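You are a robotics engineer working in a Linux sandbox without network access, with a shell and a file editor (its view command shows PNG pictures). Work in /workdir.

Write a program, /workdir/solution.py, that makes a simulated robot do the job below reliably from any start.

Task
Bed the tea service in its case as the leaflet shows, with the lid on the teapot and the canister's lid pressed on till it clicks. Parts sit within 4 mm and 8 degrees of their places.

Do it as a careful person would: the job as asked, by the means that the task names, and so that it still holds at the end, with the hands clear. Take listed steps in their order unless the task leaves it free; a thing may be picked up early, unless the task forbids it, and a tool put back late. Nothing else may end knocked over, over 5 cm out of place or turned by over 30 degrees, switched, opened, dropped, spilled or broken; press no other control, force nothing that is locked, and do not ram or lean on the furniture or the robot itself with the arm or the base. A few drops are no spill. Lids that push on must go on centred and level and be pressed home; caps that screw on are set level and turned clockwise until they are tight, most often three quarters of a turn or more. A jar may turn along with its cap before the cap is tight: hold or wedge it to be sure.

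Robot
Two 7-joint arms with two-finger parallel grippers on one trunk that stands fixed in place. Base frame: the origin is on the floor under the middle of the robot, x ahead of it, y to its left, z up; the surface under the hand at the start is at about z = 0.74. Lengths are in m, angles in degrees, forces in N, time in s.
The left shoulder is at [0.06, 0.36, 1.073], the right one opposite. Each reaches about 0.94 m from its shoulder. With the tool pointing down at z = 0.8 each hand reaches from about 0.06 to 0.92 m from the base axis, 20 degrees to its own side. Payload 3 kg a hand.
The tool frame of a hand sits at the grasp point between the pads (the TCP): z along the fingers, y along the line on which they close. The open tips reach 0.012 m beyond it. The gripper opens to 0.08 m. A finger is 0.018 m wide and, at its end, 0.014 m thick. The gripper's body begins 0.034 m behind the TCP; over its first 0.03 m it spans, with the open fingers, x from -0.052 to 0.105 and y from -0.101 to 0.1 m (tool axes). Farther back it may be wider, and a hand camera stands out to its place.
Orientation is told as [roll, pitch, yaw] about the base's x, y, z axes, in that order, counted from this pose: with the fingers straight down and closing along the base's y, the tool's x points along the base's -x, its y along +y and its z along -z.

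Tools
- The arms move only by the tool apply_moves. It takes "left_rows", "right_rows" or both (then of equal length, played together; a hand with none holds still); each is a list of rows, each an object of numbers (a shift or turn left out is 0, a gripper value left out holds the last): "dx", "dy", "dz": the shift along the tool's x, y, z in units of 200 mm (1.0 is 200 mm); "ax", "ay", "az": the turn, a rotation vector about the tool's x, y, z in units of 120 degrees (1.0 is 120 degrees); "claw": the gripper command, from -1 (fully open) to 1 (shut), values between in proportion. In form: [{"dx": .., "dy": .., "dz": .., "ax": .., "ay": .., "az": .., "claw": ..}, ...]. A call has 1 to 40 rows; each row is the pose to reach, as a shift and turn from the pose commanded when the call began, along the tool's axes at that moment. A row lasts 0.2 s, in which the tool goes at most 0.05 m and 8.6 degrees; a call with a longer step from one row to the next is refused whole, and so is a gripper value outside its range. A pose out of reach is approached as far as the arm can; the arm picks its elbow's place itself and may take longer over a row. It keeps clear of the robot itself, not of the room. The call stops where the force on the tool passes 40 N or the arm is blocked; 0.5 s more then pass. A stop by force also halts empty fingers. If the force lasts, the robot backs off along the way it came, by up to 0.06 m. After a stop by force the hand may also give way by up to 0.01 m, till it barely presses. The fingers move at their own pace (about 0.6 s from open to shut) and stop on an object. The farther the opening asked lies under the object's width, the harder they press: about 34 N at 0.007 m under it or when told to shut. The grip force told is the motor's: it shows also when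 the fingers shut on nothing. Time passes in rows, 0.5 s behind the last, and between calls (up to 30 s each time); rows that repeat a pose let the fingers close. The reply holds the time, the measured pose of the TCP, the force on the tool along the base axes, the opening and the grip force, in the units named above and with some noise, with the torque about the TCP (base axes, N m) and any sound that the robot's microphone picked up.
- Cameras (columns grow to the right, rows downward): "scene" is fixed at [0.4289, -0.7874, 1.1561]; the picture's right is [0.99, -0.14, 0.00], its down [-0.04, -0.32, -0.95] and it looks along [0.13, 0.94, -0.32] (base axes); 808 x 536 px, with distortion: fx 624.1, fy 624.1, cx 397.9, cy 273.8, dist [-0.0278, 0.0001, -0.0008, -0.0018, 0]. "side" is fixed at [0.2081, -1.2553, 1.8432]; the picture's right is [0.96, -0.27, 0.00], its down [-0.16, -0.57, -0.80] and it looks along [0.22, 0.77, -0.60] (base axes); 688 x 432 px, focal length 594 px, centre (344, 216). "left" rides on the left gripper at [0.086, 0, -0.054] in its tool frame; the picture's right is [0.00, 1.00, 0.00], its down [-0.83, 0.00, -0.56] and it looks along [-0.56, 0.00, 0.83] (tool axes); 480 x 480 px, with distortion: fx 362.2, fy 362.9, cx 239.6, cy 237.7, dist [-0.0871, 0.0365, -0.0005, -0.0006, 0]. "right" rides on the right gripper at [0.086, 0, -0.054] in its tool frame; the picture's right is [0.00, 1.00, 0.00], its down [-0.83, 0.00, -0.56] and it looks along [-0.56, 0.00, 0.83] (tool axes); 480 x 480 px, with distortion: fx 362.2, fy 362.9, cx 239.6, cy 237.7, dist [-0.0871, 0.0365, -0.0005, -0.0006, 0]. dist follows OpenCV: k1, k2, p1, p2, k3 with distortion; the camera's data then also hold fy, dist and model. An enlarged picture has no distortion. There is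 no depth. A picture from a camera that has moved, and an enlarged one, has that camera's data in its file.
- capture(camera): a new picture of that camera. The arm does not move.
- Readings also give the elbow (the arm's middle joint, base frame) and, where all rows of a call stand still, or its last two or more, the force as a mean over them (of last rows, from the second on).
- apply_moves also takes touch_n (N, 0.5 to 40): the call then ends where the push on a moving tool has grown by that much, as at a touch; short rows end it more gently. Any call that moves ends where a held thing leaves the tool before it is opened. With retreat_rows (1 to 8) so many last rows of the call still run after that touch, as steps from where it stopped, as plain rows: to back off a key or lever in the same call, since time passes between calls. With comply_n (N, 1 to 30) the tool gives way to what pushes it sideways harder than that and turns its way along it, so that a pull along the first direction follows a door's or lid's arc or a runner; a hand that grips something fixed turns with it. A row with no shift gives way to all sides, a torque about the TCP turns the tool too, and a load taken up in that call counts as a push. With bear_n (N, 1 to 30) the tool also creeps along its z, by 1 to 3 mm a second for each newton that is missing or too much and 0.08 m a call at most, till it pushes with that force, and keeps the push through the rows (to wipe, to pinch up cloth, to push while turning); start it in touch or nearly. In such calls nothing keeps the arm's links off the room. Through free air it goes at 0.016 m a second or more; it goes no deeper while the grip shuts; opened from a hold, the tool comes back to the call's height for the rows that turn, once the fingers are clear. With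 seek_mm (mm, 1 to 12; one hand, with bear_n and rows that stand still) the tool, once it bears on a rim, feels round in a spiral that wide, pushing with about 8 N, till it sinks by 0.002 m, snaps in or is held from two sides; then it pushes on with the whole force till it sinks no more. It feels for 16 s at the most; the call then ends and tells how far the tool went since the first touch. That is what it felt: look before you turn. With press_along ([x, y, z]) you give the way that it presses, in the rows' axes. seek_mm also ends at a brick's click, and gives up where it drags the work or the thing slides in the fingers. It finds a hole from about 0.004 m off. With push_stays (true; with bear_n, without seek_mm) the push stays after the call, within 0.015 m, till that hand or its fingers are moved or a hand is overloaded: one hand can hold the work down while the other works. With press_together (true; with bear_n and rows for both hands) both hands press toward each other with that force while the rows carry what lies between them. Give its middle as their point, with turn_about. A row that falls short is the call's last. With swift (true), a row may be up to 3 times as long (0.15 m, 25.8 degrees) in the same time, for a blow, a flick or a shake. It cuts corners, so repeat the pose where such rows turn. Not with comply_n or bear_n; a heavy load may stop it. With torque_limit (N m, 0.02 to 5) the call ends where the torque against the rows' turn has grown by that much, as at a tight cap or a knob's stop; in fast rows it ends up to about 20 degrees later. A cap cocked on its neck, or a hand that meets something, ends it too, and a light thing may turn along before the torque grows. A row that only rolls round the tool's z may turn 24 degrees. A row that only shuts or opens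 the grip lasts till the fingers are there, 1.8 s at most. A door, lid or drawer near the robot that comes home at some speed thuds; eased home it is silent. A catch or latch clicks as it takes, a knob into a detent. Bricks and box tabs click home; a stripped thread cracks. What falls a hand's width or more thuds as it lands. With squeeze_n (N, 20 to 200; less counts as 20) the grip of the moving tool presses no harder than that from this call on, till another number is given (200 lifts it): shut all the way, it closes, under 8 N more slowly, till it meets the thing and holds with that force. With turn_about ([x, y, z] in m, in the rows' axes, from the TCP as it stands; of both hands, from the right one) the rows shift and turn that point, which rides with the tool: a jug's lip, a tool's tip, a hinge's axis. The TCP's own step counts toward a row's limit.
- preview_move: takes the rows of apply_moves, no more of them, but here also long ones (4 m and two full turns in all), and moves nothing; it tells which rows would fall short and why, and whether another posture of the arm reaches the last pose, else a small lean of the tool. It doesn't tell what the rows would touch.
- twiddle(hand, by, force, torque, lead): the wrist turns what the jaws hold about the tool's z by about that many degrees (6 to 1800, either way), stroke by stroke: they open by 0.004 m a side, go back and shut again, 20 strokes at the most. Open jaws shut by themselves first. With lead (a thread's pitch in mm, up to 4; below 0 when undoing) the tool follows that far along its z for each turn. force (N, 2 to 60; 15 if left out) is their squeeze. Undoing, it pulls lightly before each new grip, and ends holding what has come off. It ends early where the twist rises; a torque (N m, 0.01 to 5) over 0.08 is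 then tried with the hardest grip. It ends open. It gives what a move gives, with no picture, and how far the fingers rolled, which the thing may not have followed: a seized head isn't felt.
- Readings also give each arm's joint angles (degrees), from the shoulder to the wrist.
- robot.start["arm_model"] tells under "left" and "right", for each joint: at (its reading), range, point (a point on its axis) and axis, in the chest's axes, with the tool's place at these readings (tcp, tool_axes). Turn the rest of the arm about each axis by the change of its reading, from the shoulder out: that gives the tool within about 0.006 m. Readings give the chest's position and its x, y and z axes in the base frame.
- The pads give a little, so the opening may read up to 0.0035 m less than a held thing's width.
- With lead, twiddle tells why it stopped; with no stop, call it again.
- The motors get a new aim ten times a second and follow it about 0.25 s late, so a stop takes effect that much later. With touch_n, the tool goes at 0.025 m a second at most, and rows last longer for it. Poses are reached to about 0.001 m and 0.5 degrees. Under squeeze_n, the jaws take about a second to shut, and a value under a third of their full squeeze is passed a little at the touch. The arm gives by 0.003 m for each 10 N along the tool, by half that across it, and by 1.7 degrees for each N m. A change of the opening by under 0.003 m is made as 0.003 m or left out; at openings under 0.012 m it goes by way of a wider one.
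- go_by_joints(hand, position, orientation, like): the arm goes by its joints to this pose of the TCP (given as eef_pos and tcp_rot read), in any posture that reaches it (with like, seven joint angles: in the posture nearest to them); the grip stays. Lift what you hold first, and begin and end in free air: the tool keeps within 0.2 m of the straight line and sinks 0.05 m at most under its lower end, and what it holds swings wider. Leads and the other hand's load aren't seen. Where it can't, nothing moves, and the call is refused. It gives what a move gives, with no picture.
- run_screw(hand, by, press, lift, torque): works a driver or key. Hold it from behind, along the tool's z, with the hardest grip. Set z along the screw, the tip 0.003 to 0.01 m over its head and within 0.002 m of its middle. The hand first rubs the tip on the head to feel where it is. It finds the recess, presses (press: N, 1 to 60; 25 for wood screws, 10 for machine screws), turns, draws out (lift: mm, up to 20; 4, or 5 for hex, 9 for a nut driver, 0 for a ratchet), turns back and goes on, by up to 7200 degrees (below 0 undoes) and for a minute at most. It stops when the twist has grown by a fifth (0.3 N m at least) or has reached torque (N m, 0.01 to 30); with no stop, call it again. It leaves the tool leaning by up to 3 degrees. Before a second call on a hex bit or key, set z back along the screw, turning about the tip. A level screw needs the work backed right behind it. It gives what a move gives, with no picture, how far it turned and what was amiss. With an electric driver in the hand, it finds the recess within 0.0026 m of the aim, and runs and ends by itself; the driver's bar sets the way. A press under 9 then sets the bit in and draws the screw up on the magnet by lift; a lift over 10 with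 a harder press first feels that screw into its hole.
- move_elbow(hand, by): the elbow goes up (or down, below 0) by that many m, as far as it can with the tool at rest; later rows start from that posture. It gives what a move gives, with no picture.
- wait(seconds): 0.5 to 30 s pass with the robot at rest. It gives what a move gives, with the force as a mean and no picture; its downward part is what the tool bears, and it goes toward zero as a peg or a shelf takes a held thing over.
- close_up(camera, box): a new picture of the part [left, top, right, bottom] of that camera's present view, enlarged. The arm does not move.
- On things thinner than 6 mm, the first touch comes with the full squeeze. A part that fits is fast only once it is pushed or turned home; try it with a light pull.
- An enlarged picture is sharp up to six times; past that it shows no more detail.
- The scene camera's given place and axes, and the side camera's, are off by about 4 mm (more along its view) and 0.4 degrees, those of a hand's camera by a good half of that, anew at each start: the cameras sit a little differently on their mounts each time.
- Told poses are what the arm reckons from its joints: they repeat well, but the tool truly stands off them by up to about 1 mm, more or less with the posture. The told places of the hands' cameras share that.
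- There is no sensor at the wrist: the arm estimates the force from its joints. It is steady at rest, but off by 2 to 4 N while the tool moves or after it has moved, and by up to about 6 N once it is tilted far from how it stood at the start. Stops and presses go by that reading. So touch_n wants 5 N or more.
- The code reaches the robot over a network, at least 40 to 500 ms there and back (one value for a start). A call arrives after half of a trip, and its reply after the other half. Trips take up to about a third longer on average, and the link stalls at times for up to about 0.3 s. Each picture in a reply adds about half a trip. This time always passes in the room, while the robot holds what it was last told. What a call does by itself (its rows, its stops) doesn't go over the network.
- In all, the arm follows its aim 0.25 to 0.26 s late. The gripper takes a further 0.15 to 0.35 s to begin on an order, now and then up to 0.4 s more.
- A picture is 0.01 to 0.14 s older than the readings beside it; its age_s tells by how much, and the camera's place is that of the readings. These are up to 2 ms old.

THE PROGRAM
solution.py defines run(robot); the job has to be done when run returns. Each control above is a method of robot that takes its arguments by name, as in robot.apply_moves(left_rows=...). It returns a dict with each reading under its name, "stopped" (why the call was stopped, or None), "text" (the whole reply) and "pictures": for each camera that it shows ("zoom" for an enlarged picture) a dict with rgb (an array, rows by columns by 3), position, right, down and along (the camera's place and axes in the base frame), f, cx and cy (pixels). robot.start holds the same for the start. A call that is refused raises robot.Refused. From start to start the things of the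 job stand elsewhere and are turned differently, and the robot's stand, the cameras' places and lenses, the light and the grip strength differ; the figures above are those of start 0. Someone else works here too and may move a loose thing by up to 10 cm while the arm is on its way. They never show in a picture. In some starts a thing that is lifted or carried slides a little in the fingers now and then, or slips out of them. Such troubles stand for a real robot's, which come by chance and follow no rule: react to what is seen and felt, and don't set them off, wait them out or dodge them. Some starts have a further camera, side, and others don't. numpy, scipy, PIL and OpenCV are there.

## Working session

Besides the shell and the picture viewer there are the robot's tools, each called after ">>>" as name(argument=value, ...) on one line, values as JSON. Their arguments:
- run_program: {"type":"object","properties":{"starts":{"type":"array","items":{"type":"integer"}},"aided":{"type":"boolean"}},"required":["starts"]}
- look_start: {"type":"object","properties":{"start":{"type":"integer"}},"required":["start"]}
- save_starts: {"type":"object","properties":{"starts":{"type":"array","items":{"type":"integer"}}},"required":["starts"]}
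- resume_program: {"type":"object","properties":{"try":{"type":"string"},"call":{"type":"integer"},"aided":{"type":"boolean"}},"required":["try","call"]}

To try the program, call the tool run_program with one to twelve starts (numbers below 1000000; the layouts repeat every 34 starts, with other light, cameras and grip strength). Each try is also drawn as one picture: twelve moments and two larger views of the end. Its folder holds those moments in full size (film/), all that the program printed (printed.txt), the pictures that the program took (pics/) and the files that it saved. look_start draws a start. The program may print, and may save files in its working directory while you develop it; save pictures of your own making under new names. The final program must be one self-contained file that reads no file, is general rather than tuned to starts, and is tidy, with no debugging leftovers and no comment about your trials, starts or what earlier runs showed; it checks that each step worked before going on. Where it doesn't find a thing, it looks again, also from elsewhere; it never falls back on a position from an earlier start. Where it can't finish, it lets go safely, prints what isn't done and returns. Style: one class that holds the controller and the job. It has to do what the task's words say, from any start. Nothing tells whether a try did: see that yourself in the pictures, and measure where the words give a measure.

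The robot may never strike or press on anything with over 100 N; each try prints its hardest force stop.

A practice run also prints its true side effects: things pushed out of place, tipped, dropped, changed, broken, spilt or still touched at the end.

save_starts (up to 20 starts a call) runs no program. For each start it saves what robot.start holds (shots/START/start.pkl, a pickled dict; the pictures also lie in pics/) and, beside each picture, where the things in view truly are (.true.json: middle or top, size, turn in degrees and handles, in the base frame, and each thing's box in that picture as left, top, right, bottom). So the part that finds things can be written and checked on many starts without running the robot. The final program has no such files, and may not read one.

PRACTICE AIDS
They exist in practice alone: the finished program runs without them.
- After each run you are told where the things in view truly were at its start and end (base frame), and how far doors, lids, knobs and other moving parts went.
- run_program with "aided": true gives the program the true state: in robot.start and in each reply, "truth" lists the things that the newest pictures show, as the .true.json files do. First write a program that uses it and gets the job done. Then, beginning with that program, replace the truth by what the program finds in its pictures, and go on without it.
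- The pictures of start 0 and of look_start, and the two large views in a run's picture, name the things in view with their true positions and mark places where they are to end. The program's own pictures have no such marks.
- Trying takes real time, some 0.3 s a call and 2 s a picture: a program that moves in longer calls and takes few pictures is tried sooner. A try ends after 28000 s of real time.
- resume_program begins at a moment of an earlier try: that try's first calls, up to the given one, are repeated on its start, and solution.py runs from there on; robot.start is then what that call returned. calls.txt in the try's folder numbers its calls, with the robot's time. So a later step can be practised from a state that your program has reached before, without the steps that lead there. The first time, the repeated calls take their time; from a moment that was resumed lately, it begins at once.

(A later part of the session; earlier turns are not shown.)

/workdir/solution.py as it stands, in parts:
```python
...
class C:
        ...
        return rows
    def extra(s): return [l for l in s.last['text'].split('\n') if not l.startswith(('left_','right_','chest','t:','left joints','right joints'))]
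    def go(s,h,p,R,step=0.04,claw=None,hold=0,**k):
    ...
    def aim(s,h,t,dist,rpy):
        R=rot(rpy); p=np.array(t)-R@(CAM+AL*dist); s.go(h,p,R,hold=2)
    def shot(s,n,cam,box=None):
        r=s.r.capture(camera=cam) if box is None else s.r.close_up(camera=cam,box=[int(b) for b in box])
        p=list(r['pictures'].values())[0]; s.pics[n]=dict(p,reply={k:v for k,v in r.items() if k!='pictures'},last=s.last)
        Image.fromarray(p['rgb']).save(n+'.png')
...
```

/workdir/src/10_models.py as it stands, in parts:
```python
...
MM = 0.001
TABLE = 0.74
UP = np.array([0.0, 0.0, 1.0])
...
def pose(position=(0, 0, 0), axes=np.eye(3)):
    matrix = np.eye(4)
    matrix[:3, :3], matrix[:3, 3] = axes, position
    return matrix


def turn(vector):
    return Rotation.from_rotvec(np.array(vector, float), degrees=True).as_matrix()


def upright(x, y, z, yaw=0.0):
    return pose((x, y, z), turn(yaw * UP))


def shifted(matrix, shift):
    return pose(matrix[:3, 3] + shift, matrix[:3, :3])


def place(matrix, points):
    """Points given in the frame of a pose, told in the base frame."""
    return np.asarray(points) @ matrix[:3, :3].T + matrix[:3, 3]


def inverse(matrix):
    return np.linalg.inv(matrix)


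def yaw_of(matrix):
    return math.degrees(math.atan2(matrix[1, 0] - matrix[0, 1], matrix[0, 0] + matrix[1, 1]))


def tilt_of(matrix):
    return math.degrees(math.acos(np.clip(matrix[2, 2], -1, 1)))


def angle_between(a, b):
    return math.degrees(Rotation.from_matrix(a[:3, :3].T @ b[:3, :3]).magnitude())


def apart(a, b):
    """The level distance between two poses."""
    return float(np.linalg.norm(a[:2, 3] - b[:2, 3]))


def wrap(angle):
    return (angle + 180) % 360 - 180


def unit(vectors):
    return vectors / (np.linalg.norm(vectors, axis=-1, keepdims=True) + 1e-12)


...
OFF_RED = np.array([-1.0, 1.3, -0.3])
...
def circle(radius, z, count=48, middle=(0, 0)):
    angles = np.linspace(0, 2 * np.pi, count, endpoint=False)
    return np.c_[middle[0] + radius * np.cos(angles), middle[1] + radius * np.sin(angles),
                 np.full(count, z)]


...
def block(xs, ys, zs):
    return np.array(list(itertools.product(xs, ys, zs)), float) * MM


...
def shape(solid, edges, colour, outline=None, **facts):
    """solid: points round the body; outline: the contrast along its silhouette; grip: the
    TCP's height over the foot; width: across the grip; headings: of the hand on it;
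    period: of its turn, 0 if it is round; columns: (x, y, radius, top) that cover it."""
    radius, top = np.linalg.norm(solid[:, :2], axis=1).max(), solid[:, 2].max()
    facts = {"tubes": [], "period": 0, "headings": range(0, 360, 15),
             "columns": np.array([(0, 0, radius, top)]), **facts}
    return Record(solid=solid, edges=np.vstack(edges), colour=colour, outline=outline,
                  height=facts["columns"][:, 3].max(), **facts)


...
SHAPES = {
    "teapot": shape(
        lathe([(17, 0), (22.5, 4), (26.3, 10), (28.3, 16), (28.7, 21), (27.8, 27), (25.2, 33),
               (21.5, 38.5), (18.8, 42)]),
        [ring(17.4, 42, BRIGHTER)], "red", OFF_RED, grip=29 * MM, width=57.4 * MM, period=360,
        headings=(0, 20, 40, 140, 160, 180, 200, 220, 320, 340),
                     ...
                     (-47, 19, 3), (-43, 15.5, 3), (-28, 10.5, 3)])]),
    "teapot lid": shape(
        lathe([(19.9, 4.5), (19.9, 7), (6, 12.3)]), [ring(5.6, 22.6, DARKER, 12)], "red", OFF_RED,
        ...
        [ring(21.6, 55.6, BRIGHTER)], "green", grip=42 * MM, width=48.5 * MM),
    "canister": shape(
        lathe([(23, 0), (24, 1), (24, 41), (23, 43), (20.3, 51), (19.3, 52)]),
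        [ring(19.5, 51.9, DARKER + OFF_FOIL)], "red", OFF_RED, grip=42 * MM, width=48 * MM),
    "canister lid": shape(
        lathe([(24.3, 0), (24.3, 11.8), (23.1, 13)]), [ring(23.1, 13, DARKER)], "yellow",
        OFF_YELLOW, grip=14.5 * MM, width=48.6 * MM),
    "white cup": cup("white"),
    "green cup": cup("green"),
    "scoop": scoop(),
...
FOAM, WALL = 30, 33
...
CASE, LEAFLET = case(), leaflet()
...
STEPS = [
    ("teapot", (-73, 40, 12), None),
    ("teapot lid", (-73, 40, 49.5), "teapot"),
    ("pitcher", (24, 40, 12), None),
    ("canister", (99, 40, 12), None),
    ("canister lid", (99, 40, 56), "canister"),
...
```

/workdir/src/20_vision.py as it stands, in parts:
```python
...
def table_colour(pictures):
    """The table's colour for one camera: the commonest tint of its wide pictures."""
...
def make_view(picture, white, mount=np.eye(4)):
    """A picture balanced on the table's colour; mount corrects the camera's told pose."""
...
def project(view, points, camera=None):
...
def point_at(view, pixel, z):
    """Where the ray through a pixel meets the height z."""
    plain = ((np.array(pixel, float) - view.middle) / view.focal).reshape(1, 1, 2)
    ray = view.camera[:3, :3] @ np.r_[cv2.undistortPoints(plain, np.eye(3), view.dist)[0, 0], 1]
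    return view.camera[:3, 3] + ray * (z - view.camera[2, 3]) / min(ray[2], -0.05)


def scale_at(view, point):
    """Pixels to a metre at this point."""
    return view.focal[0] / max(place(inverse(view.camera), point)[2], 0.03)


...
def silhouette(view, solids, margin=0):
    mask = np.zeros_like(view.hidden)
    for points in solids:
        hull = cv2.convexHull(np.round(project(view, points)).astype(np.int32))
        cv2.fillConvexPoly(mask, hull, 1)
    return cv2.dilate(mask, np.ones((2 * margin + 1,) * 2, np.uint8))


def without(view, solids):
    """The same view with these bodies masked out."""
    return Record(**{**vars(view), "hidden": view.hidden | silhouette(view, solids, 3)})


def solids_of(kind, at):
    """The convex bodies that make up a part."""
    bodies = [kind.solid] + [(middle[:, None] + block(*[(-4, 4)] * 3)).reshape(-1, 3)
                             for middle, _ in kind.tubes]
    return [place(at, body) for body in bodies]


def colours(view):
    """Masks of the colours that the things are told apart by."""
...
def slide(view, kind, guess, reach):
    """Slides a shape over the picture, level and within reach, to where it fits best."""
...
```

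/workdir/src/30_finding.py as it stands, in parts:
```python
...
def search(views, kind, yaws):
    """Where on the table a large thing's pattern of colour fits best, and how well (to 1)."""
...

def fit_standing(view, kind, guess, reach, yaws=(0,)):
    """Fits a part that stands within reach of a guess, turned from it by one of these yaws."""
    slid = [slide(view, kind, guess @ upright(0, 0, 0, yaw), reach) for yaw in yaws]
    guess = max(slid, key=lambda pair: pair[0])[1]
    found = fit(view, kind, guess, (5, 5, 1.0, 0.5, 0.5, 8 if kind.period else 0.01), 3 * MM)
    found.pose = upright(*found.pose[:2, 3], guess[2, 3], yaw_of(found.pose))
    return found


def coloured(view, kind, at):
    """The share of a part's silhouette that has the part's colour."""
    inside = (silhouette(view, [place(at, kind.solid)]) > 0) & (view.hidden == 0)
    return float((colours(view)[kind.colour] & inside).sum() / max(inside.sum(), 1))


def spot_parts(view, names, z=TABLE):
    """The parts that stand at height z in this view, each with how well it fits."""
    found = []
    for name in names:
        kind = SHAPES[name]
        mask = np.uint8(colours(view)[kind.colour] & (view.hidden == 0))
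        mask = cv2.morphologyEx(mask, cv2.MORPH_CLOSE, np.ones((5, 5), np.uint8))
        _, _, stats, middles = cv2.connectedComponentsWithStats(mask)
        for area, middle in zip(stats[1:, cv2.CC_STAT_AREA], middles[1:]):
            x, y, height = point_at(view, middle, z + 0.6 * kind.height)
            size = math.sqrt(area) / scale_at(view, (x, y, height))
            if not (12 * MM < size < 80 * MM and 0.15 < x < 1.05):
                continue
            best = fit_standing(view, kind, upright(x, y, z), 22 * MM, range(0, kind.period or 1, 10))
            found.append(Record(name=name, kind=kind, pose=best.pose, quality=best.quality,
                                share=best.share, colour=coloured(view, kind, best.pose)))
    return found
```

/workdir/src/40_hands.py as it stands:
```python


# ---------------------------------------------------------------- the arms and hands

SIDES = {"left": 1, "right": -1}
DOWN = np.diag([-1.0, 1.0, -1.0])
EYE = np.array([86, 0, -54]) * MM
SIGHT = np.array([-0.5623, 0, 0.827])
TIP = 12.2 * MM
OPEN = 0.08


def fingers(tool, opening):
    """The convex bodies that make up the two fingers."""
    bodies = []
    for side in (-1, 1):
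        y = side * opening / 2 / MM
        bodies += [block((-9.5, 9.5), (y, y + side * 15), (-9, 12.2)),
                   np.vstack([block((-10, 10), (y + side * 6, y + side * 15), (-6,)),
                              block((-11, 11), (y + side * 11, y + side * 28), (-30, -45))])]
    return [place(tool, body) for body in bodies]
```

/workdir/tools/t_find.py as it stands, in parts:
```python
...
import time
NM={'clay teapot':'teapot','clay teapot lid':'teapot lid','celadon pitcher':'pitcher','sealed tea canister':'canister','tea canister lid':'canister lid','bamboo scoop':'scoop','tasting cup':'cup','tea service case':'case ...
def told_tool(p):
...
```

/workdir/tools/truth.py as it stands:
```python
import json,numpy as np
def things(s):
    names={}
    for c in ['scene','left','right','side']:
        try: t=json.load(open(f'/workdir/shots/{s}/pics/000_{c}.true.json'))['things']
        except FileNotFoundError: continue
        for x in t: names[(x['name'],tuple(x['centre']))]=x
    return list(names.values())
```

```bash
cd /workdir; python - <<'E'
s=open('src/30_finding.py').read()
a=s.index('def fit_standing')
s=s[:a]+'''def fit_standing(view, kind, guess, reach, yaws=(0,)):
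    """Fits a part that stands within reach of a guess, turned from it by one of these yaws."""
    slid = [slide(view, kind, guess @ upright(0, 0, 0, yaw), reach) for yaw in yaws]
    guess = max(slid, key=lambda pair: pair[0])[1]
    spread = (5, 5, 1.0, 0.5, 0.5, 8 if kind.period else 0.01)
    ways = [guess, guess @ upright(0, 0, 0, 180)] if kind.period == 360 else [guess]
    fits = sorted((fit(view, kind, way, spread, 3 * MM) for way in ways), key=lambda f: -f.quality)
    found = fits[0]
    found.lead = found.quality - fits[-1].quality
    middle = place(found.pose, kind.height * UP)
    x, y, _ = point_at(view, project(view, middle), guess[2, 3] + kind.height)
    found.pose = upright(x, y, guess[2, 3], yaw_of(found.pose))
    return found


def likeness(view, kind, found):
    """How well a fitted part shows, by its edges and by its colour (to 1)."""
    inside = (silhouette(view, [place(found.pose, kind.solid)]) > 0) & (view.hidden == 0)
    coloured = (colours(view)[kind.colour] & inside).sum() / max(inside.sum(), 1)
    return found.quality * min(1, coloured / kind.tint) ** 2 * min(1, found.share / 0.8) ** 2


def spot_parts(view, names, z=TABLE):
    """The parts that stand at height z in this view, each with how well it fits."""
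    parts = []
    for name in names:
        kind = SHAPES[name]
        mask = np.uint8(colours(view)[kind.colour] & (view.hidden == 0))
        mask = cv2.morphologyEx(mask, cv2.MORPH_CLOSE, np.ones((5, 5), np.uint8))
        count, blobs, stats, middles = cv2.connectedComponentsWithStats(mask)
        for blob in range(1, count):
            x, y, height = point_at(view, middles[blob], z + 0.6 * kind.height)
            size = math.sqrt(stats[blob, cv2.CC_STAT_AREA]) / scale_at(view, (x, y, height))
            if not (12 * MM < size < 80 * MM and 0.15 < x < 1.05):
                continue
            yaws = range(0, min(kind.period, 180) or 1, 10)
            found = fit_standing(view, kind, upright(x, y, z), 22 * MM, yaws)
            explained = silhouette(view, solids_of(kind, found.pose), 2)[blobs == blob].mean()
            parts.append(Record(name=name, kind=kind, pose=found.pose,
                                score=likeness(view, kind, found) * explained))
    return parts


def fit_mount(sightings, case):
    """The camera's true place on its hand, and the case's, from fits in several views."""
    def poses(values):
        return (pose(values[:3] * MM, turn(values[3:6])),
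                case @ upright(values[6] * MM, values[7] * MM, 0, values[8]))

    def misses(values):
        mount, at = poses(values)
        return np.concatenate([values[:6] / (3, 3, 3, 0.3, 0.3, 0.3)] + [
            np.sum((project(view, place(at, found.points), view.told @ mount) - found.pixels)
                   * found.normal, axis=1) * math.sqrt(30 / len(found.points))
            for view, found in sightings])

    values = least_squares(misses, np.zeros(9), diff_step=None, method="lm").x
    return *poses(values), float(np.sqrt(np.sum(misses(values)[6:] ** 2) / 30 / len(sightings)))
'''
open('src/30_finding.py','w').write(s)
s=open('src/10_models.py').read()
s=s.replace('''facts = {"tubes": [], "period": 0, "headings": range(0, 360, 15),''','''facts = {"tubes": [], "period": 0, "headings": range(0, 360, 15), "tint": 0.75,''')
s=s.replace('''"red", OFF_RED, grip=42 * MM, width=48 * MM),''','''"red", OFF_RED, grip=42 * MM, width=48 * MM,
        tint=0.3),''')
open('src/10_models.py','w').write(s)
E
cat >> src/40_hands.py <<'E'


def hand_points(opening):
    """Points on those faces of a hand that may meet things, in the tool's frame."""
    y = opening / 2 / MM
    half = np.vstack([block((-9, 0, 9), (y, y + 7, y + 14), (12.2,)),
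                      block((-10, 0, 10), (y + 15,), (-6,)), block((-11, 0, 11), (y + 28,), (-30,)),
                      block((-20, 0, 20), range(0, 101, 10), (-34,)),
                      block((-32, 32), range(0, 101, 20), (-60,)),
                      block((-52,), (0, 20), (-60, -110)), block((98,), (0, 13), (-46,)),
                      block((78,), (0, 13), (-58,)), block((114,), (0, 13), (-66,)),
                      circle(55, -130, 12) * MM, circle(55, -210, 12) * MM])
    return np.vstack([half, half * (1, -1, 1)])


def tool_at(position, yaw, roll=0.0, pitch=0.0):
    """A tool pose whose camera looks along yaw; a pitch above 0 raises the camera."""
    return pose(position, turn(yaw * UP) @ turn((roll, pitch, 0)) @ DOWN)


def looking_at(point, distance, yaw, pitch):
    tool = tool_at(point, yaw, 0, pitch)
    return shifted(tool, -tool[:3, :3] @ (EYE + SIGHT * distance))


def shoulder(hand):
    return np.array([0.06, 0.36 * SIDES[hand], 1.073])


def to_polar(hand, tool):
    """Radius and bearing from the shoulder, height, the wrist's twist, roll and pitch."""
    x, y, _ = tool[:3, 3] - shoulder(hand)
    bearing, axes = math.degrees(math.atan2(y, x)), tool[:3, :3] @ DOWN
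    yaw = yaw_of(axes)
    roll, pitch, _ = Rotation.from_matrix(turn(-yaw * UP) @ axes).as_rotvec(degrees=True)
    twist = wrap(yaw - bearing + 45 * SIDES[hand])
    return np.array([math.hypot(x, y), bearing, tool[2, 3], twist, roll, pitch])


def from_polar(hand, values):
    radius, bearing, z, twist, roll, pitch = values
    x, y, _ = shoulder(hand) + turn(bearing * UP)[:, 0] * radius
    return tool_at((x, y, z), twist + bearing - 45 * SIDES[hand], roll, pitch)


def stretch(hand, tool):
    """The distance from the shoulder to the wrist."""
    back = -tool[:3, 2]
    flange = tool[:3, 3] + 0.207 * back - shoulder(hand)
    return float(np.linalg.norm(flange - 0.088 * unit(flange - back * (flange @ back))))


def reaches(hand, tool):
    return 0.225 < stretch(hand, tool) < 0.711 and abs(to_polar(hand, tool)[3]) < 150


def straight(start, end, step):
    """Poses along a straight line, no farther apart than a step or than 8 degrees."""
    shift = end[:3, 3] - start[:3, 3]
    rotation = Rotation.from_matrix(end[:3, :3] @ start[:3, :3].T).as_rotvec(degrees=True)
    count = math.ceil(max(np.linalg.norm(shift) / step, np.linalg.norm(rotation) / 8, 1))
    return [pose(start[:3, 3] + shift * share, turn(rotation * share) @ start[:3, :3])
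            for share in np.arange(1, count + 1) / count]


def swing(hand, start, end, step):
    """Poses along an arc about the shoulder, between two polar poses."""
    coarse = [from_polar(hand, values) for values in np.linspace(start, end, 9)]
    rows = max(max(np.linalg.norm(b[:3, 3] - a[:3, 3]) / step, angle_between(a, b) / 8)
               for a, b in zip(coarse, coarse[1:]))
    return [from_polar(hand, values)
            for values in np.linspace(start, end, math.ceil(8 * rows) + 1)[1:]]


def as_row(step):
    """A row of apply_moves from a pose in the tool's frame."""
    values = np.r_[step[:3, 3] / 0.2, Rotation.from_matrix(step[:3, :3]).as_rotvec(degrees=True) / 120]
    return dict(zip(("dx", "dy", "dz", "ax", "ay", "az"), values.tolist()))


def grips_of(kind):
    """The ways to hold a part: the tool's pose in the part's frame, and its lean."""
    leans = [(0, pitch) for pitch in (0, 10, 20, 30, -8, -16)]
    if kind.period:
        leans += [(roll, pitch) for roll in (-14, -7, 7, 14) for pitch in (0, 15, 30)]
    for heading, (roll, pitch) in itertools.product(kind.headings, leans):
        grip = tool_at(kind.grip * UP, heading, roll, pitch)
        dip = -place(grip, block((-9, 9), (0,), (TIP / MM,)))[:, 2].min() + kind.grip - TIP
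        yield shifted(grip, dip * UP), math.hypot(roll, pitch)
E
cat > src/50_job.py <<'E'


# ---------------------------------------------------------------- the job

CARRY = 85 * MM
TOUCH = 7.0
LOOKOUTS = [("left", 0.5, 0.33), ("left", 0.8, 0.3), ("right", 0.8, -0.15), ("right", 0.5, -0.2),
            ("right", 0.45, 0.0), ("right", 0.75, -0.4), ("left", 0.8, 0.05), ("left", 0.7, 0.55),
            ("left", 0.4, 0.5), ("right", 0.4, -0.4)]


class TeaPacker:
    """Drives the two arms and beds the tea service with them."""

    def __init__(self, robot):
        self.robot = robot
        self.reading = robot.start
        self.aim = {hand: self.tool(hand) for hand in SIDES}
        self.mount = {hand: np.eye(4) for hand in SIDES}
        self.wide = {hand: [robot.start["pictures"][hand]] for hand in SIDES}
        self.white = {}
        self.case = self.leaflet = self.held = None
        self.loose = []
        self.bedded = {}

    # ------------------------------------------------------------ moving

    def tool(self, hand):
        axes = Rotation.from_euler("xyz", self.reading[hand + "_tcp_rot"], degrees=True)
        return pose(self.reading[hand + "_eef_pos"], axes.as_matrix() @ DOWN)

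    def opening(self, hand):
        return self.reading[hand + "_gripper_width"]

    def play(self, hand, path, opening=None, **limits):
        """Moves along these poses; False where the arm was stopped or fell short."""
        claw = {} if opening is None else {"claw": 1 - 2 * min(opening / OPEN, 1)}
        while path:
            start = self.aim[hand]
            count = 40 if all(angle_between(start, p) < 165 for p in path[:40]) else 20
            piece, path = path[:count], path[count:]
            rows = [{**as_row(inverse(start) @ p), **claw} for p in piece]
            self.reading = self.robot.apply_moves(**{hand + "_rows": rows}, **limits)
            tool, self.aim[hand] = self.tool(hand), piece[-1]
            if self.reading["stopped"] or np.linalg.norm((tool - piece[-1])[:3, 3]) > 5 * MM:
                self.aim[hand] = tool
                return False
        return True

    def move(self, hand, goal, step=0.04, **limits):
        return self.play(hand, straight(self.aim[hand], goal, step), **limits)

    def set_fingers(self, hand, opening):
        self.play(hand, [self.aim[hand]], opening)

    def rise(self, hand, z):
        height = z - self.aim[hand][2, 3]
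        return height < 2 * MM or self.move(hand, shifted(self.aim[hand], height * UP), 0.025)

    def travel(self, hand, goal, opening=None):
        """Swings the hand to a pose in free air, drawing it in on the way if that is needed."""
        for other in set(SIDES) - {hand}:
            self.park(other)
        return self.swing_to(hand, goal, opening)

    def swing_to(self, hand, goal, opening=None):
        start, end = to_polar(hand, self.aim[hand]), to_polar(hand, goal)
        routes = []
        for limit in (1.0, 0.7, 0.55):
            near = [np.r_[min(values[0], limit), values[1:]] for values in (start, end)]
            stops = [start, *near, end]
            path = [p for a, b in zip(stops, stops[1:]) for p in swing(hand, a, b, 0.04)]
            margin = min((min(self.leaflet_gap(place(p, hand_points(OPEN))) - 15 * MM,
                              0.714 - stretch(hand, p), 0) for p in path[1:-1]), default=0)
            routes.append((margin, path))
        return self.play(hand, max(routes, key=lambda route: route[0])[1], opening)

    def park(self, hand):
        rest = from_polar(hand, (0.42, 42 * SIDES[hand], 1.03, 0, 0, 0))
        if apart(self.aim[hand], rest) > 0.02:
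            self.rise(hand, TABLE + 0.16)
            self.swing_to(hand, rest)

    # ------------------------------------------------------------ looking

    def look(self, hand, wide=False):
        picture = self.robot.capture(camera=hand)["pictures"][hand]
        if wide:
            self.wide[hand].append(picture)
            self.white[hand] = table_colour(self.wide[hand])
        view = make_view(picture, self.white[hand], self.mount[hand])
        return without(view, fingers(self.tool(hand), self.opening(hand)))

    def bedded_parts(self):
        return [Record(kind=SHAPES[STEPS[step][0]], pose=self.case @ at)
                for step, at in self.bedded.items()]

    def bodies(self, parts):
        return [body for part in parts for body in solids_of(part.kind, part.pose)]

    def missing(self):
        """The names of the parts that are neither bedded nor known to stand somewhere."""
        names = [name for step, (name, _, _) in enumerate(STEPS) if step not in self.bedded]
        for part in self.loose:
            names.remove(part.name)
        return names

    def survey(self):
        """Looks over the table from above until everything is found."""
        views = []
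        for hand, x, y in LOOKOUTS:
            self.rise(hand, TABLE + 0.16)
            self.travel(hand, looking_at((x, y, TABLE), 0.46, 0, 25 if x < 0.6 else 15), OPEN)
            views.append(self.look(hand, wide=True))
            if len(views) >= 4 and self.take_stock(views):
                return
        raise RuntimeError("not found: " + ", ".join(self.missing() if self.case is not None
                                                     else ["the case"]))

    def take_stock(self, views):
        score, case = search(views, CASE, range(0, 360, 3))
        if score < 0.45:
            return False
        self.case = case
        views = [without(view, [place(case, CASE.solid)] + self.bodies(self.bedded_parts()))
                 for view in views]
        score, leaflet = search(views, LEAFLET, range(-135, -44, 3))
        if score > 0.25:
            self.leaflet = leaflet
            views = [without(view, [place(leaflet, LEAFLET.solid)]) for view in views]
        self.loose = []
        self.note_parts(views)
        return not self.missing()

    def note_parts(self, views):
        """Adds the missing parts that these views show to the loose ones."""
        names = set(self.missing())
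        spotted = [part for view in views for part in spot_parts(view, names)]
        for part in sorted(spotted, key=lambda part: -part.score):
            free = all(apart(part.pose, other.pose) > 32 * MM for other in self.loose)
            if part.score > 0.45 and free and part.name in self.missing():
                self.loose.append(part)

    def calibrate(self, hand):
        """Learns how the camera sits on the hand, from the case as seen from three sides."""
        options = [looking_at(place(self.case, (x, 0, FOAM * MM)), distance, yaw, 0)
                   for x in (-0.06, 0, 0.06) for distance in (0.23, 0.3) for yaw in range(0, 360, 15)]
        options = [tool for tool in options if reaches(hand, tool)
                   and self.leaflet_gap(place(tool, hand_points(OPEN))) > 0.03]
        if not options:
            return
        options.sort(key=lambda tool: to_polar(hand, tool)[3])
        sightings = []
        for share in (0.15, 0.5, 0.85):
            self.travel(hand, options[int(share * len(options))], OPEN)
            view = without(self.look(hand), self.bodies(self.loose))
            found = self.fit_case(view, (6, 6, 4, 0.5, 0.5, 3), 10 * MM)
            if found.quality > 0.6:
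                sightings.append((view, found))
        if sightings:
            mount, case, miss = fit_mount(sightings, self.case)
            if miss < 2:
                self.mount[hand], self.case = mount, case

    def fit_case(self, view, spread, reach):
        _, guess = slide(view, CASE, self.case, reach)
        return fit(view, CASE, guess, spread, 4 * MM)

    def follow_case(self, view):
        """Measures the case again; False if it is not where it was."""
        view = without(view, self.bodies(self.bedded_parts() + self.loose))
        found = fit(view, CASE, self.case, (2, 2, 0.3, 0.1, 0.1, 0.5), 3 * MM)
        if found.quality > 0.5:
            self.case = upright(*found.pose[:2, 3], TABLE, yaw_of(found.pose))
        return found.quality > 0.5

    def follow_part(self, hand, part, reach):
        """Measures a loose part again; False if it is not where it was."""
        view = self.look(hand)
        found = fit_standing(view, part.kind, part.pose, reach)
        if likeness(view, part.kind, found) < 0.35:
            return False
        part.pose = found.pose
        return True

    def follow_held(self, hand, view):
        """Measures how the held part sits in the fingers; False if it can't be made out."""
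        tool, kind = self.tool(hand), self.held.kind
        spread = (3, 0.7, 3, 0.7, 4, 2 if kind.period else 0.01)
        found = fit(view, kind, tool @ self.held.pose, spread, 4 * MM, tool[:3, :3])
        if found.quality > 0.45:
            self.held.pose = inverse(tool) @ found.pose
        return found.quality > 0.45

    # ------------------------------------------------------------ planning

    def leaflet_gap(self, points):
        if self.leaflet is None:
            return 1.0
        x, y, z = place(inverse(self.leaflet), points).T
        return np.max([np.abs(x) - 0.21, z - 0.265, 0.5 * z - 0.866 * y], axis=0).min()

    def case_gap(self, points):
        x, y, z = place(inverse(self.case), points).T
        return np.max([np.abs(x) - 0.145, np.abs(y) - 0.09, z - WALL * MM], axis=0).min()

    def columns(self, but=None):
        """Upright cylinders (x, y, radius, top) that cover the parts."""
        rows = [np.array([(0.0, 0.0, 0.0, 0.0)])]
        for part in self.loose + self.bedded_parts():
            if part is not but:
                x, y, radius, top = part.kind.columns.T
                middles = place(part.pose, np.c_[x, y, top])
                rows.append(np.c_[middles[:, :2], radius, middles[:, 2]])
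        return np.vstack(rows)

    @staticmethod
    def column_gap(points, columns):
        level = np.linalg.norm(points[:, None, :2] - columns[:, :2], axis=2) - columns[:, 2]
        return np.maximum(level, points[:, None, 2] - columns[:, 3]).min()

    def cost(self, hand, tool, kind, opening, columns, in_case):
        """How awkward it is to hold a part with the tool here; infinite if it can't be done."""
        if not (reaches(hand, tool) and 0.225 < stretch(hand, shifted(tool, CARRY * UP)) < 0.711):
            return math.inf
        points = place(tool, hand_points(opening))
        gap = min(self.column_gap(points, columns), self.leaflet_gap(points) - 8 * MM,
                  1.0 if in_case else self.case_gap(points))
        if gap < 1.5 * MM or points[:, 2].min() < TABLE + 0.5 * MM:
            return math.inf
        eye, middle = place(tool, [EYE, (0, 0, kind.grip * 0.7)])
        in_sight = self.column_gap(np.linspace(eye, middle, 8)[:-2], columns)
        return (8 * MM / gap + 2 * (in_sight < 0) + 30 * max(points[:, 0].max() - 0.97, 0)
                + (to_polar(hand, tool)[3] / 150) ** 2 + 40 * max(stretch(hand, tool) - 0.69, 0))

    def seat(self, step):
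        """Where the foot of a step's part belongs."""
        _, spot, host = STEPS[step]
        x, y, z = np.array(spot) * MM
        if host:
            x, y = self.bedded[step - 1][:2, 3]
        return self.case @ upright(x, y, z)

    def best_turn(self, hand, kind, grip, spot, yaws, columns, in_case):
        """The cost and the yaw at which a part held in this grip is best set down at a spot."""
        opening = kind.width + (7 if in_case else 18) * MM
        return min((self.cost(hand, spot @ upright(0, 0, 0, yaw) @ grip, kind, opening, columns,
                              in_case), yaw) for yaw in yaws)

    def seat_turn(self, hand, kind, grip, step):
        columns = self.columns()
        seat = self.seat(step)
        columns = columns[np.linalg.norm(columns[:, :2] - seat[:2, 3], axis=1) > 10 * MM]
        return self.best_turn(hand, kind, grip, seat, range(0, 360, kind.period or 15), columns, True)

    def pick_options(self, part, upright_only=False):
        columns, kind = self.columns(but=part), part.kind
        options = [Record(hand=hand, grip=grip, lean=lean, cost=lean / 8 + self.cost(
            hand, part.pose @ grip, kind, kind.width + 18 * MM, columns, False))
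            for grip, lean in grips_of(kind) if not (upright_only and lean) for hand in SIDES]
        return sorted((o for o in options if o.cost < math.inf), key=lambda o: o.cost)

    def direct_plan(self, part, step):
        """The best upright grip that takes a part straight to its seat, or None."""
        plans = []
        for hand in SIDES:
            options = [o for o in self.pick_options(part, True) if o.hand == hand]
            for option in options if part.kind.period else options[:1]:
                cost, _ = self.seat_turn(hand, part.kind, option.grip, step)
                plans.append(Record(hand=hand, grip=option.grip, cost=option.cost + cost, spot=None))
        return min((p for p in plans if p.cost < math.inf), key=lambda p: p.cost, default=None)

    def free_spot(self, hand, part, grip, step):
        """A place on the table that this grip reaches and from which the part goes to its seat."""
        columns, kind = self.columns(but=part), part.kind
        here = self.aim[hand] if part is self.held else part.pose
        spots = []
        for x, y in itertools.product(np.arange(0.3, 0.76, 0.03), np.arange(-0.42, 0.52, 0.03)):
            foot = np.array([(x, y, TABLE)])
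            room = min(self.column_gap(foot, columns), self.case_gap(foot), self.leaflet_gap(foot))
            if room > 45 * MM + np.abs(kind.columns[:, :2]).max():
                spot = upright(x, y, TABLE)
                spots.append((apart(spot, here) + apart(spot, self.seat(step))
                              - 4 * min(room, 0.11), spot))
        for _, spot in sorted(spots, key=lambda pair: pair[0]):
            turns = sorted((self.best_turn(hand, kind, grip, spot, [yaw], columns, False)
                            for yaw in range(0, 360, 30)))
            for cost, yaw in turns[:4 if kind.period else 1]:
                moved = Record(kind=kind, pose=spot @ upright(0, 0, 0, yaw))
                if cost < 3 and self.direct_plan(moved, step):
                    return moved.pose
        return None

    def plan(self, part, step):
        """Which hand takes the part how, and where it is set down first if it has to be."""
        plan = self.direct_plan(part, step)
        if plan:
            return plan
        for option in self.pick_options(part)[:6]:
            spot = self.free_spot(option.hand, part, option.grip, step)
            if spot is not None:
                return Record(hand=option.hand, grip=option.grip, cost=option.cost + 10, spot=spot)
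        return None

    # ------------------------------------------------------------ handling

    def pick(self, part, hand, grip):
        """Grips a part and lifts it; False if it was not there or did not come along."""
        kind, planned = part.kind, part.pose
        self.travel(hand, shifted(planned @ grip, CARRY * UP), kind.width + 18 * MM)
        if not self.follow_part(hand, part, 20 * MM):
            return self.lose(hand, part)
        if apart(part.pose, planned) > 12 * MM or angle_between(part.pose, planned) > 12:
            return False
        self.move(hand, shifted(part.pose @ grip, (CARRY - 10 * MM) * UP))
        for _ in range(3):
            goal = part.pose @ grip
            if not (self.move(hand, goal, 4.5 * MM, touch_n=TOUCH)
                    and self.follow_part(hand, part, 5 * MM)):
                return self.lose(hand, part)
            if apart(part.pose @ grip, goal) < 1.5 * MM:
                break
        self.set_fingers(hand, 0)
        if abs(self.opening(hand) - kind.width) > 5 * MM:
            self.set_fingers(hand, kind.width + 18 * MM)
            return self.lose(hand, part)
        self.loose.remove(part)
        self.held = Record(name=part.name, kind=kind, pose=inverse(self.tool(hand)) @ part.pose)
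        self.rise(hand, self.aim[hand][2, 3] + CARRY)
        return self.holding(hand)

    def holding(self, hand):
        """Whether the part is still in the fingers; if not, it is looked for."""
        if self.opening(hand) > 0.5 * self.held.kind.width:
            return True
        self.held = None
        return self.lose(hand, None)

    def lose(self, hand, part):
        """Forgets where a part was, and looks round for it from above."""
        if part:
            self.loose.remove(part)
        self.rise(hand, TABLE + 0.16)
        x, y, _ = self.aim[hand][:3, 3]
        bearing = to_polar(hand, self.aim[hand])[1]
        self.travel(hand, looking_at((x, y, TABLE), 0.4, bearing, 20 if x < 0.7 else 10), OPEN)
        view = self.look(hand)
        self.note_parts([without(view, [place(self.case, CASE.solid)]
                                 + self.bodies(self.bedded_parts()))])
        return False

    def tool_for(self, at):
        """The tool's pose that puts the held part at this pose."""
        return at @ inverse(self.held.pose)

    def let_go(self, hand, room):
        part, self.held = self.held, None
        part.pose = self.tool(hand) @ part.pose
        self.set_fingers(hand, part.kind.width + room)
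        self.rise(hand, TABLE + CARRY + part.kind.grip)
        return part

    def set_down(self, hand, spot):
        """Stands the held part on the table."""
        self.travel(hand, self.tool_for(shifted(spot, CARRY * UP)))
        if self.holding(hand):
            self.follow_held(hand, self.look(hand))
            self.move(hand, self.tool_for(shifted(spot, 10 * MM * UP)), 0.02)
            self.move(hand, self.tool_for(shifted(spot, -MM * UP)), 2 * MM, touch_n=TOUCH)
        if self.held and self.holding(hand):
            part = self.let_go(hand, 18 * MM)
            part.pose = spot
            self.loose.append(part)

    def insert(self, hand, step):
        """Lowers the held part into its seat, lets go and checks that it sits there."""
        name, _, host = STEPS[step]
        kind = self.held.kind
        _, yaw = self.seat_turn(hand, kind, inverse(self.held.pose), step)

        def above(height):
            seat = self.seat(step) @ upright(0, 0, 0, yaw)
            return self.tool_for(shifted(seat, height * UP))

        depth = self.seat(step)[2, 3] - TABLE
        mouth = self.seat(step - 1)[2, 3] + SHAPES[host].height if host else TABLE + FOAM * MM
        near = mouth + 8 * MM - TABLE - depth
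        self.travel(hand, above(CARRY - depth))
        if not self.holding(hand):
            return
        self.measure(hand, step)
        for _ in range(4):
            self.move(hand, above(near), 4.5 * MM, touch_n=TOUCH)
            if not self.holding(hand):
                return
            before = above(near)
            self.measure(hand, step)
            if np.linalg.norm((above(near) - before)[:3, 3]) > 2 * MM:
                continue
            self.move(hand, above(near - 4 * MM))
            self.move(hand, above(-1.5 * MM), 2 * MM, touch_n=TOUCH)
            if self.tool(hand)[2, 3] - above(0)[2, 3] < 3.5 * MM:
                break
            self.rise(hand, above(near)[2, 3])
        clicked = "snap" in self.reading["text"]
        part = self.let_go(hand, 7 * MM)
        self.bedded[step] = inverse(self.case) @ part.pose
        self.check(hand, step)

    def measure(self, hand, step):
        """Measures the held part and its seat in one picture."""
        view = self.look(hand)
        held = self.follow_held(hand, view)
        view = without(view, solids_of(self.held.kind, self.tool(hand) @ self.held.pose))
        seen = self.follow_case(view)
        if STEPS[step][2]:
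            self.follow_bedded(view, step - 1)
        return held and seen

    def follow_bedded(self, view, step):
        """Measures a bedded part again; False if it does not sit as it should."""
        kind, seat = SHAPES[STEPS[step][0]], self.seat(step)
        guess = upright(*seat[:3, 3], yaw_of(self.case @ self.bedded[step]))
        found = fit(view, kind, guess, (1.5, 1.5, 1.5, 2, 2, 4 if kind.period else 0.01), 3 * MM)
        if found.quality > 0.45:
            self.bedded[step] = inverse(self.case) @ found.pose
        return found.quality > 0.45

    def check(self, hand, step):
        view = self.look(hand)
        self.follow_case(view)
        return self.follow_bedded(view, step)

    # ------------------------------------------------------------ the whole job

    def advance(self, step):
        """Takes a step's part once: to its seat, or to where a hand can take it there."""
        name = STEPS[step][0]
        if not any(part.name == name for part in self.loose):
            self.survey()
        plans = [(self.plan(part, step), part) for part in self.loose if part.name == name]
        plans = [pair for pair in plans if pair[0]]
        if not plans:
            raise RuntimeError(f"no hand can take the {name}")
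        plan, part = min(plans, key=lambda pair: pair[0].cost)
        if self.pick(part, plan.hand, plan.grip):
            if plan.spot is None:
                self.insert(plan.hand, step)
            else:
                self.set_down(plan.hand, plan.spot)

    def run(self):
        try:
            self.survey()
            for hand in reversed(SIDES):
                self.calibrate(hand)
            for step in range(len(STEPS)):
                for _ in range(8):
                    if step not in self.bedded:
                        self.advance(step)
        except (RuntimeError, self.robot.Refused) as trouble:
            print("Stopped:", trouble)
        for hand in SIDES:
            self.park(hand)


def run(robot):
    TeaPacker(robot).run()
E
cat > tools/hook.py <<'E'


# ======== development hook
import pickle, time, traceback
LOG = []
_view_no = [0]
def _fmt(m): return f"{np.round(m[:3,3]*1000,1).tolist()} y{yaw_of(m):.1f} t{tilt_of(m):.1f}"
def _kname(kind):
    return next((n for n, k in SHAPES.items() if k is kind), 'case')
def _wrap(name, show):
    old = getattr(TeaPacker, name)
    def new(self, *a, **k):
        LOG.append(('enter', name, [x for x in a if isinstance(x, (str, int, float))]))
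        r = old(self, *a, **k)
        try: t = show(self, r, *a, **k)
        except Exception as e: t = 'LOGERR ' + repr(e)
        if t is not None: print(f"{self.reading['t']:.0f} {name}: {t}")
        return r
    setattr(TeaPacker, name, new)
_TN = {'teapot': 'clay teapot', 'teapot lid': 'clay teapot lid', 'pitcher': 'celadon pitcher', 'canister': 'sealed tea canister', 'canister lid': 'tea canister lid', 'scoop': 'bamboo scoop', 'white cup': 'tasting cup', 'green cup': 'tasting cup', 'case': 'tea service case'}
_truth = [[]]
def _err(kind, at):
    T = [t for t in _truth[0] if t['name'] == _TN[_kname(kind)]]
    if not T: return ''
    c = place(at, [0, 0, T[0]['size'][2] / 2]); t = min(T, key=lambda t: np.linalg.norm(c - t['centre']))
    return f" ERR{np.round((c - t['centre'])*1000,1).tolist()} tt{t['tilt']}" + (f" dy{wrap(yaw_of(at)-t['yaw']):.0f}" if kind.period else '')
_fit = fit
_fits = []
def fit(view, kind, guess, spread, *a, **k):
    r = _fit(view, kind, guess, spread, *a, **k)
    _fits.append((kind, r, guess))
    LOG.append(('fit', getattr(view, 'no', -1), _kname(kind), guess, r.pose, r.quality, tuple(spread)))
    return r
def _last(n=1):
    k, r, g = max(_fits[-n:], key=lambda f: f[1].quality)
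    return f"{_kname(k)} q{r.quality:.2f} sh{r.share:.2f} d{np.round((r.pose-g)[:3,3]*1000,1).tolist()} t{tilt_of(r.pose):.1f}" + _err(k, r.pose)
def _look(self, hand, wide=False, _old=TeaPacker.look):
    cap = self.robot.capture
    class Tap:
        def __getattr__(s, n): return getattr(rob, n)
        def capture(s, **k):
            r = cap(**k); box.append(r); return r
    rob, box = self.robot, []
    self.robot = Tap()
    try: v = _old(self, hand, wide)
    finally: self.robot = rob
    _truth[0] = box[0].get('truth', [])
    v.no = _view_no[0]; _view_no[0] += 1
    p = dict(box[0]['pictures'][hand]); p['rgb'] = cv2.imencode('.png', p['rgb'])[1]
    LOG.append(('look', v.no, hand, p, self.white[hand], self.mount[hand], self.tool(hand), self.opening(hand), _truth[0], self.reading['t']))
    return v
TeaPacker.look = _look
def _play(self, r, hand, path, opening=None, **k):
    R = self.reading
    extra = [l for l in R['text'].split('\n') if l and not l.startswith(('left_', 'right_', 'chest', 't:', 'left joints', 'right joints', 'stopped: None'))]
    LOG.append(('play', hand, path[-1] if path else None, self.tool(hand), k, {x: y for x, y in R.items() if x not in ('pictures', 'arm_model')}))
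    if not r or any('heard' in l for l in extra):
        return f"{hand} ok={r} miss{np.round((self.tool(hand)-path[-1])[:3,3]*1000,1).tolist()} F{R[hand+'_wrist_force']} w{self.opening(hand)} {k} {' '.join(extra)[:260]}"
_wrap('play', _play)
_wrap('take_stock', lambda s, r, v: f"{r} views{len(v)} case {s.case is not None and _fmt(s.case)} leaflet {s.leaflet is not None and _fmt(s.leaflet)} " + ' '.join(f"{p.name}:{p.score:.2f}" for p in s.loose) + f" missing {s.missing()}")
_wrap('calibrate', lambda s, r, h: f"{h} {np.round(s.mount[h][:3,3]*1000,1).tolist()} {np.round(Rotation.from_matrix(s.mount[h][:3,:3]).as_rotvec(degrees=True),2).tolist()} case {_fmt(s.case)} q{[round(f[1].quality,2) for f in _fits[-3:]]}")
_wrap('follow_part', lambda s, r, h, p, *a: f"#{_view_no[0]-1} {r} " + _last(2 if p.kind.period == 360 else 1) + (f" both{[round(f[1].quality,2) for f in _fits[-2:]]}" if p.kind.period == 360 else ''))
_wrap('follow_held', lambda s, r, *a: f"#{_view_no[0]-1} {r} " + _last() + f" in hand {np.round(s.held.pose[:3,3]*1000,1).tolist()}")
_wrap('follow_case', lambda s, r, *a: f"#{_view_no[0]-1} {r} " + _last())
_wrap('follow_bedded', lambda s, r, v, step: f"#{_view_no[0]-1} {r} " + _last())
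_wrap('plan', lambda s, r, p, step: f"== step {step} {p.name} at {_fmt(p.pose)} -> " + (f"{r.hand} cost {r.cost:.1f} polar {np.round(to_polar(r.hand, p.pose @ r.grip),2).tolist()} spot {r.spot is not None and _fmt(r.spot)}" if r else 'None'))
_wrap('lose', lambda s, r, *a: f"missing {s.missing()}")
def run(robot):
    job = TeaPacker(robot)
    import io, contextlib
    out = io.StringIO()
    try:
        with contextlib.redirect_stdout(out):
            try: job.run()
            except Exception: traceback.print_exc(file=out)
    finally:
        open('log.txt', 'w').write(out.getvalue())
        pickle.dump(LOG, open('log.pkl', 'wb'))
        print('\n'.join(l[:200] for l in out.getvalue().split('\n') if any(k in l for k in ('Stopped', 'Error', 'lose:', 'Not done', 'one.'))))
E
cat > tools/build.sh <<'E'
#!/bin/bash
cd /workdir; cat src/*.py > solution.py; if [ "$1" = dev ]; then cat tools/hook.py >> solution.py; fi; python -c "import solution" && wc -l solution.py
E
chmod +x tools/build.sh; tools/build.sh dev
cd tools; cat > t_plan.py <<'E'
from dev import *
from truth import things
from t_find import NM
import time
def job_for(s,rng=None):
    j=TeaPacker.__new__(TeaPacker); j.loose=[]; j.bedded={}; j.held=None; j.leaflet=None; cups=['white cup','green cup']*2
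    for t in things(s):
        n=NM.get(t['name']); at=upright(*t['centre'][:2],TABLE,t['yaw'])
        if n=='case': j.case=at
        elif t['name']=='leaflet': j.leaflet=at@upright(0,-.0965,0)
        else:
            n=cups.pop() if n=='cup' else n; j.loose.append(Record(name=n,kind=SHAPES[n],pose=at))
    return j
if __name__=='__main__':
  for s in range(int(sys.argv[1]),int(sys.argv[2])):
    j=job_for(s); out=[]; t0=time.time()
    for step,(name,_,_) in enumerate(STEPS):
        pl=[(j.plan(p,step),p) for p in j.loose if p.name==name]; ok=[x for x in pl if x[0]]
        if not ok: out.append(f'{name}:NONE{np.round(pl[0][1].pose[:2,3],2)}'); part=pl[0][1]
        else:
            plan,part=min(ok,key=lambda x:x[0].cost); pol=to_polar(plan.hand,part.pose@plan.grip)
            out.append(f'{plan.hand[0]}{plan.cost:.0f}'+(f'({name} r{pol[0]:.2f} tw{pol[3]:.0f} {pol[4]:.0f}/{pol[5]:.0f})' if plan.spot is not None else ''))
        j.loose=[p for p in j.loose if p is not part]; j.bedded[step]=inverse(j.case)@j.seat(step)
    print(s,' '.join(out),f'{time.time()-t0:.0f}s',flush=True)
E
(python t_plan.py 0 17 > /tmp/a.txt & python t_plan.py 17 34 > /tmp/b.txt; wait; cat /tmp/a.txt /tmp/b.txt)
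```

```text
1199 solution.py
0 l1 r1 r0 l1 l0 l0 l1 r1 l1 l3 0s
1 l1 r1 r1 r1 l1 r0 l1 l1 l1 l3 0s
2 l0 r1 l12(pitcher r0.81 tw39 0/-8) l1 l0 l1 l1 l1 l13(white cup r0.84 tw42 0/-16) scoop:NONE[0.9  0.35] 1s
3 r1 r1 r0 l0 l0 l0 l1 r1 r1 l3 0s
4 l1 r1 r0 l0 l0 l0 l1 l1 l1 r3 0s
5 l0 r1 r0 r1 l0 r1 r1 l1 l1 r4 0s
6 l1 r1 r13(pitcher r0.84 tw-25 0/-16) r1 l1 l0 l1 l15(green cup r0.86 tw-120 -0/30) r1 l13(scoop r0.79 tw-28 0/-8) 1s
7 l1 r2 r1 r16(canister r0.87 tw124 0/30) l1 r0 r1 l1 l1 l3 0s
8 l1 r1 l0 r0 l1 r0 r1 r1 l1 l3 0s
9 l0 l1 r1 r0 l1 l0 r1 l1 r1 l4 0s
10 l0 r1 r0 r1 l0 l0 r1 l1 r1 l4 0s
11 l0 r12(teapot lid r0.81 tw-31 -0/-8) r15(pitcher r0.86 tw126 0/30) r1 l12(canister lid r0.80 tw-6 -0/-8) r1 l1 r11(green cup r0.79 tw9 0/0) l11(white cup r0.80 tw39 -0/-8) l4 2s
12 l1 r1 r0 r0 l15(canister lid r0.85 tw-119 0/30) l0 r1 l1 r1 r4 0s
13 l1 l1 r0 r0 l0 l1 r1 l1 l11(white cup r0.31 tw-60 -0/-8) l4 1s
14 l0 r1 l11(pitcher r0.80 tw24 -0/-8) r13(canister r0.83 tw-46 0/-16) l1 r0 r1 l1 l1 l4 1s
15 l1 l1 r0 r1 l0 l1 r1 l15(green cup r0.85 tw-118 -0/30) r1 l4 0s
16 l1 l1 r1 r1 l14(canister lid r0.85 tw-129 -0/20) r0 r1 l1 l14(white cup r0.84 tw-119 -0/20) r11(scoop r0.79 tw-33 0/-8) 1s
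17 l1 l1 l12(pitcher r0.82 tw46 0/-8) r0 l12(canister lid r0.81 tw43 0/-8) l0 r1 l1 r1 l12(scoop r0.80 tw-85 7/0) 1s
18 l1 r1 l0 r0 l11(canister lid r0.79 tw13 0/-8) r0 r1 l1 l1 l3 0s
19 l0 r1 r0 r12(canister r0.81 tw-52 0/-8) l1 l0 r1 l1 r1 r4 1s
20 l1 r1 r0 r0 l0 r1 l1 r1 r1 r3 0s
21 l1 r1 r1 r1 l1 l0 l1 r12(green cup r0.81 tw-24 0/-8) r1 r16(scoop r0.87 tw127 -0/30) 1s
22 l1 r0 r1 l0 l0 l1 l1 r1 r1 l3 0s
23 l1 r1 r0 l1 r1 l0 l1 l1 r1 r3 0s
24 r1 r1 r1 r1 l1 l0 l1 r2 r1 l3 0s
25 l0 r1 r0 l0 l0 r0 r1 l1 l1 l4 0s
26 l1 r1 r0 r0 l1 r1 l1 r11(green cup r0.80 tw-35 -0/-8) l1 r13(scoop r0.81 tw86 -7/15) 0s
27 l0 l1 r1 l1 l0 l0 r1 l1 r1 r3 0s
28 l13(teapot r0.82 tw-107 7/15) r1 r0 l0 l1 l0 r1 l1 l1 r4 0s
29 l1 r13(teapot lid r0.82 tw-38 -0/-16) l0 r1 l1 l0 r1 l1 l14(white cup r0.84 tw-118 -0/20) l4 1s
30 l1 r1 r0 l0 l0 r0 r1 l1 r2 l4 0s
31 l0 r1 r0 r12(canister r0.83 tw-32 -0/-16) l1 r0 r1 l1 l1 r3 0s
32 l1 l1 r0 l0 l12(canister lid r0.80 tw42 -0/-8) l0 r1 l1 l1 r3 1s
33 r1 r1 r0 l1 l0 l0 r1 l1 r1 r3 0s
```

>>> run_program(starts=[0], aided=true)

```text
start 0: the program ran to its end; ended at 276 s after 153 calls; force stops 0; side effects: gs cup2 is still touched; picture: runs/009_start0/film.png
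truly, at the start (base frame, m): tea service case middle [0.458, 0.08, 0.756], turned 73.0 degrees; clay teapot middle [0.419, 0.336, 0.762], turned -88.0 degrees; clay teapot lid middle [0.471, -0.158, 0.751], turned -59.0 degrees; celadon pitcher middle [0.735, -0.142, 0.768], turned 77.0 degrees; tasting cup middle [0.828, 0.361, 0.758], turned 142.0 degrees; tasting cup middle [0.628, 0.18, 0.758], turned 79.0 degrees; tasting cup middle [0.685, -0.223, 0.758], turned -157.0 degrees; tasting cup middle [0.657, 0.352, 0.758], turned -123.0 degrees; sealed tea canister middle [0.704, 0.156, 0.766], turned 38.0 degrees; bamboo scoop middle [0.576, -0.148, 0.748], turned -31.0 degrees; tea canister lid middle [0.636, 0.436, 0.746], turned -113.0 degrees
truly, at the end (base frame, m): tea service case middle [0.461, 0.077, 0.756], turned 72.0 degrees; clay teapot middle [0.4, 0.02, 0.774], turned 73.0 degrees; clay teapot lid middle [0.401, 0.022, 0.8], turned -67.0 degrees; celadon pitcher middle [0.43, 0.113, 0.78], turned 120.0 degrees; tasting cup middle [0.828, 0.361, 0.758], turned 142.0 degrees; tasting cup middle [0.628, 0.18, 0.758], turned 79.0 degrees; tasting cup middle [0.686, -0.223, 0.758], turned -157.0 degrees; tasting cup middle [0.47, -0.039, 0.77], turned -154.0 degrees; sealed tea canister middle [0.452, 0.185, 0.778], turned -9.0 degrees; bamboo scoop middle [0.576, -0.148, 0.748], turned -31.0 degrees; tea canister lid middle [0.452, 0.185, 0.804], turned -145.0 degrees; seconds bin middle [1.03, -0.36, 0.77], turned -93.0 degrees; leaflet middle [0.984, 0.085, 0.873], turned -75.0 degrees
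ValueError: The truth value of an array with more than one element is ambiguous. Use a.any() or a.all()
```

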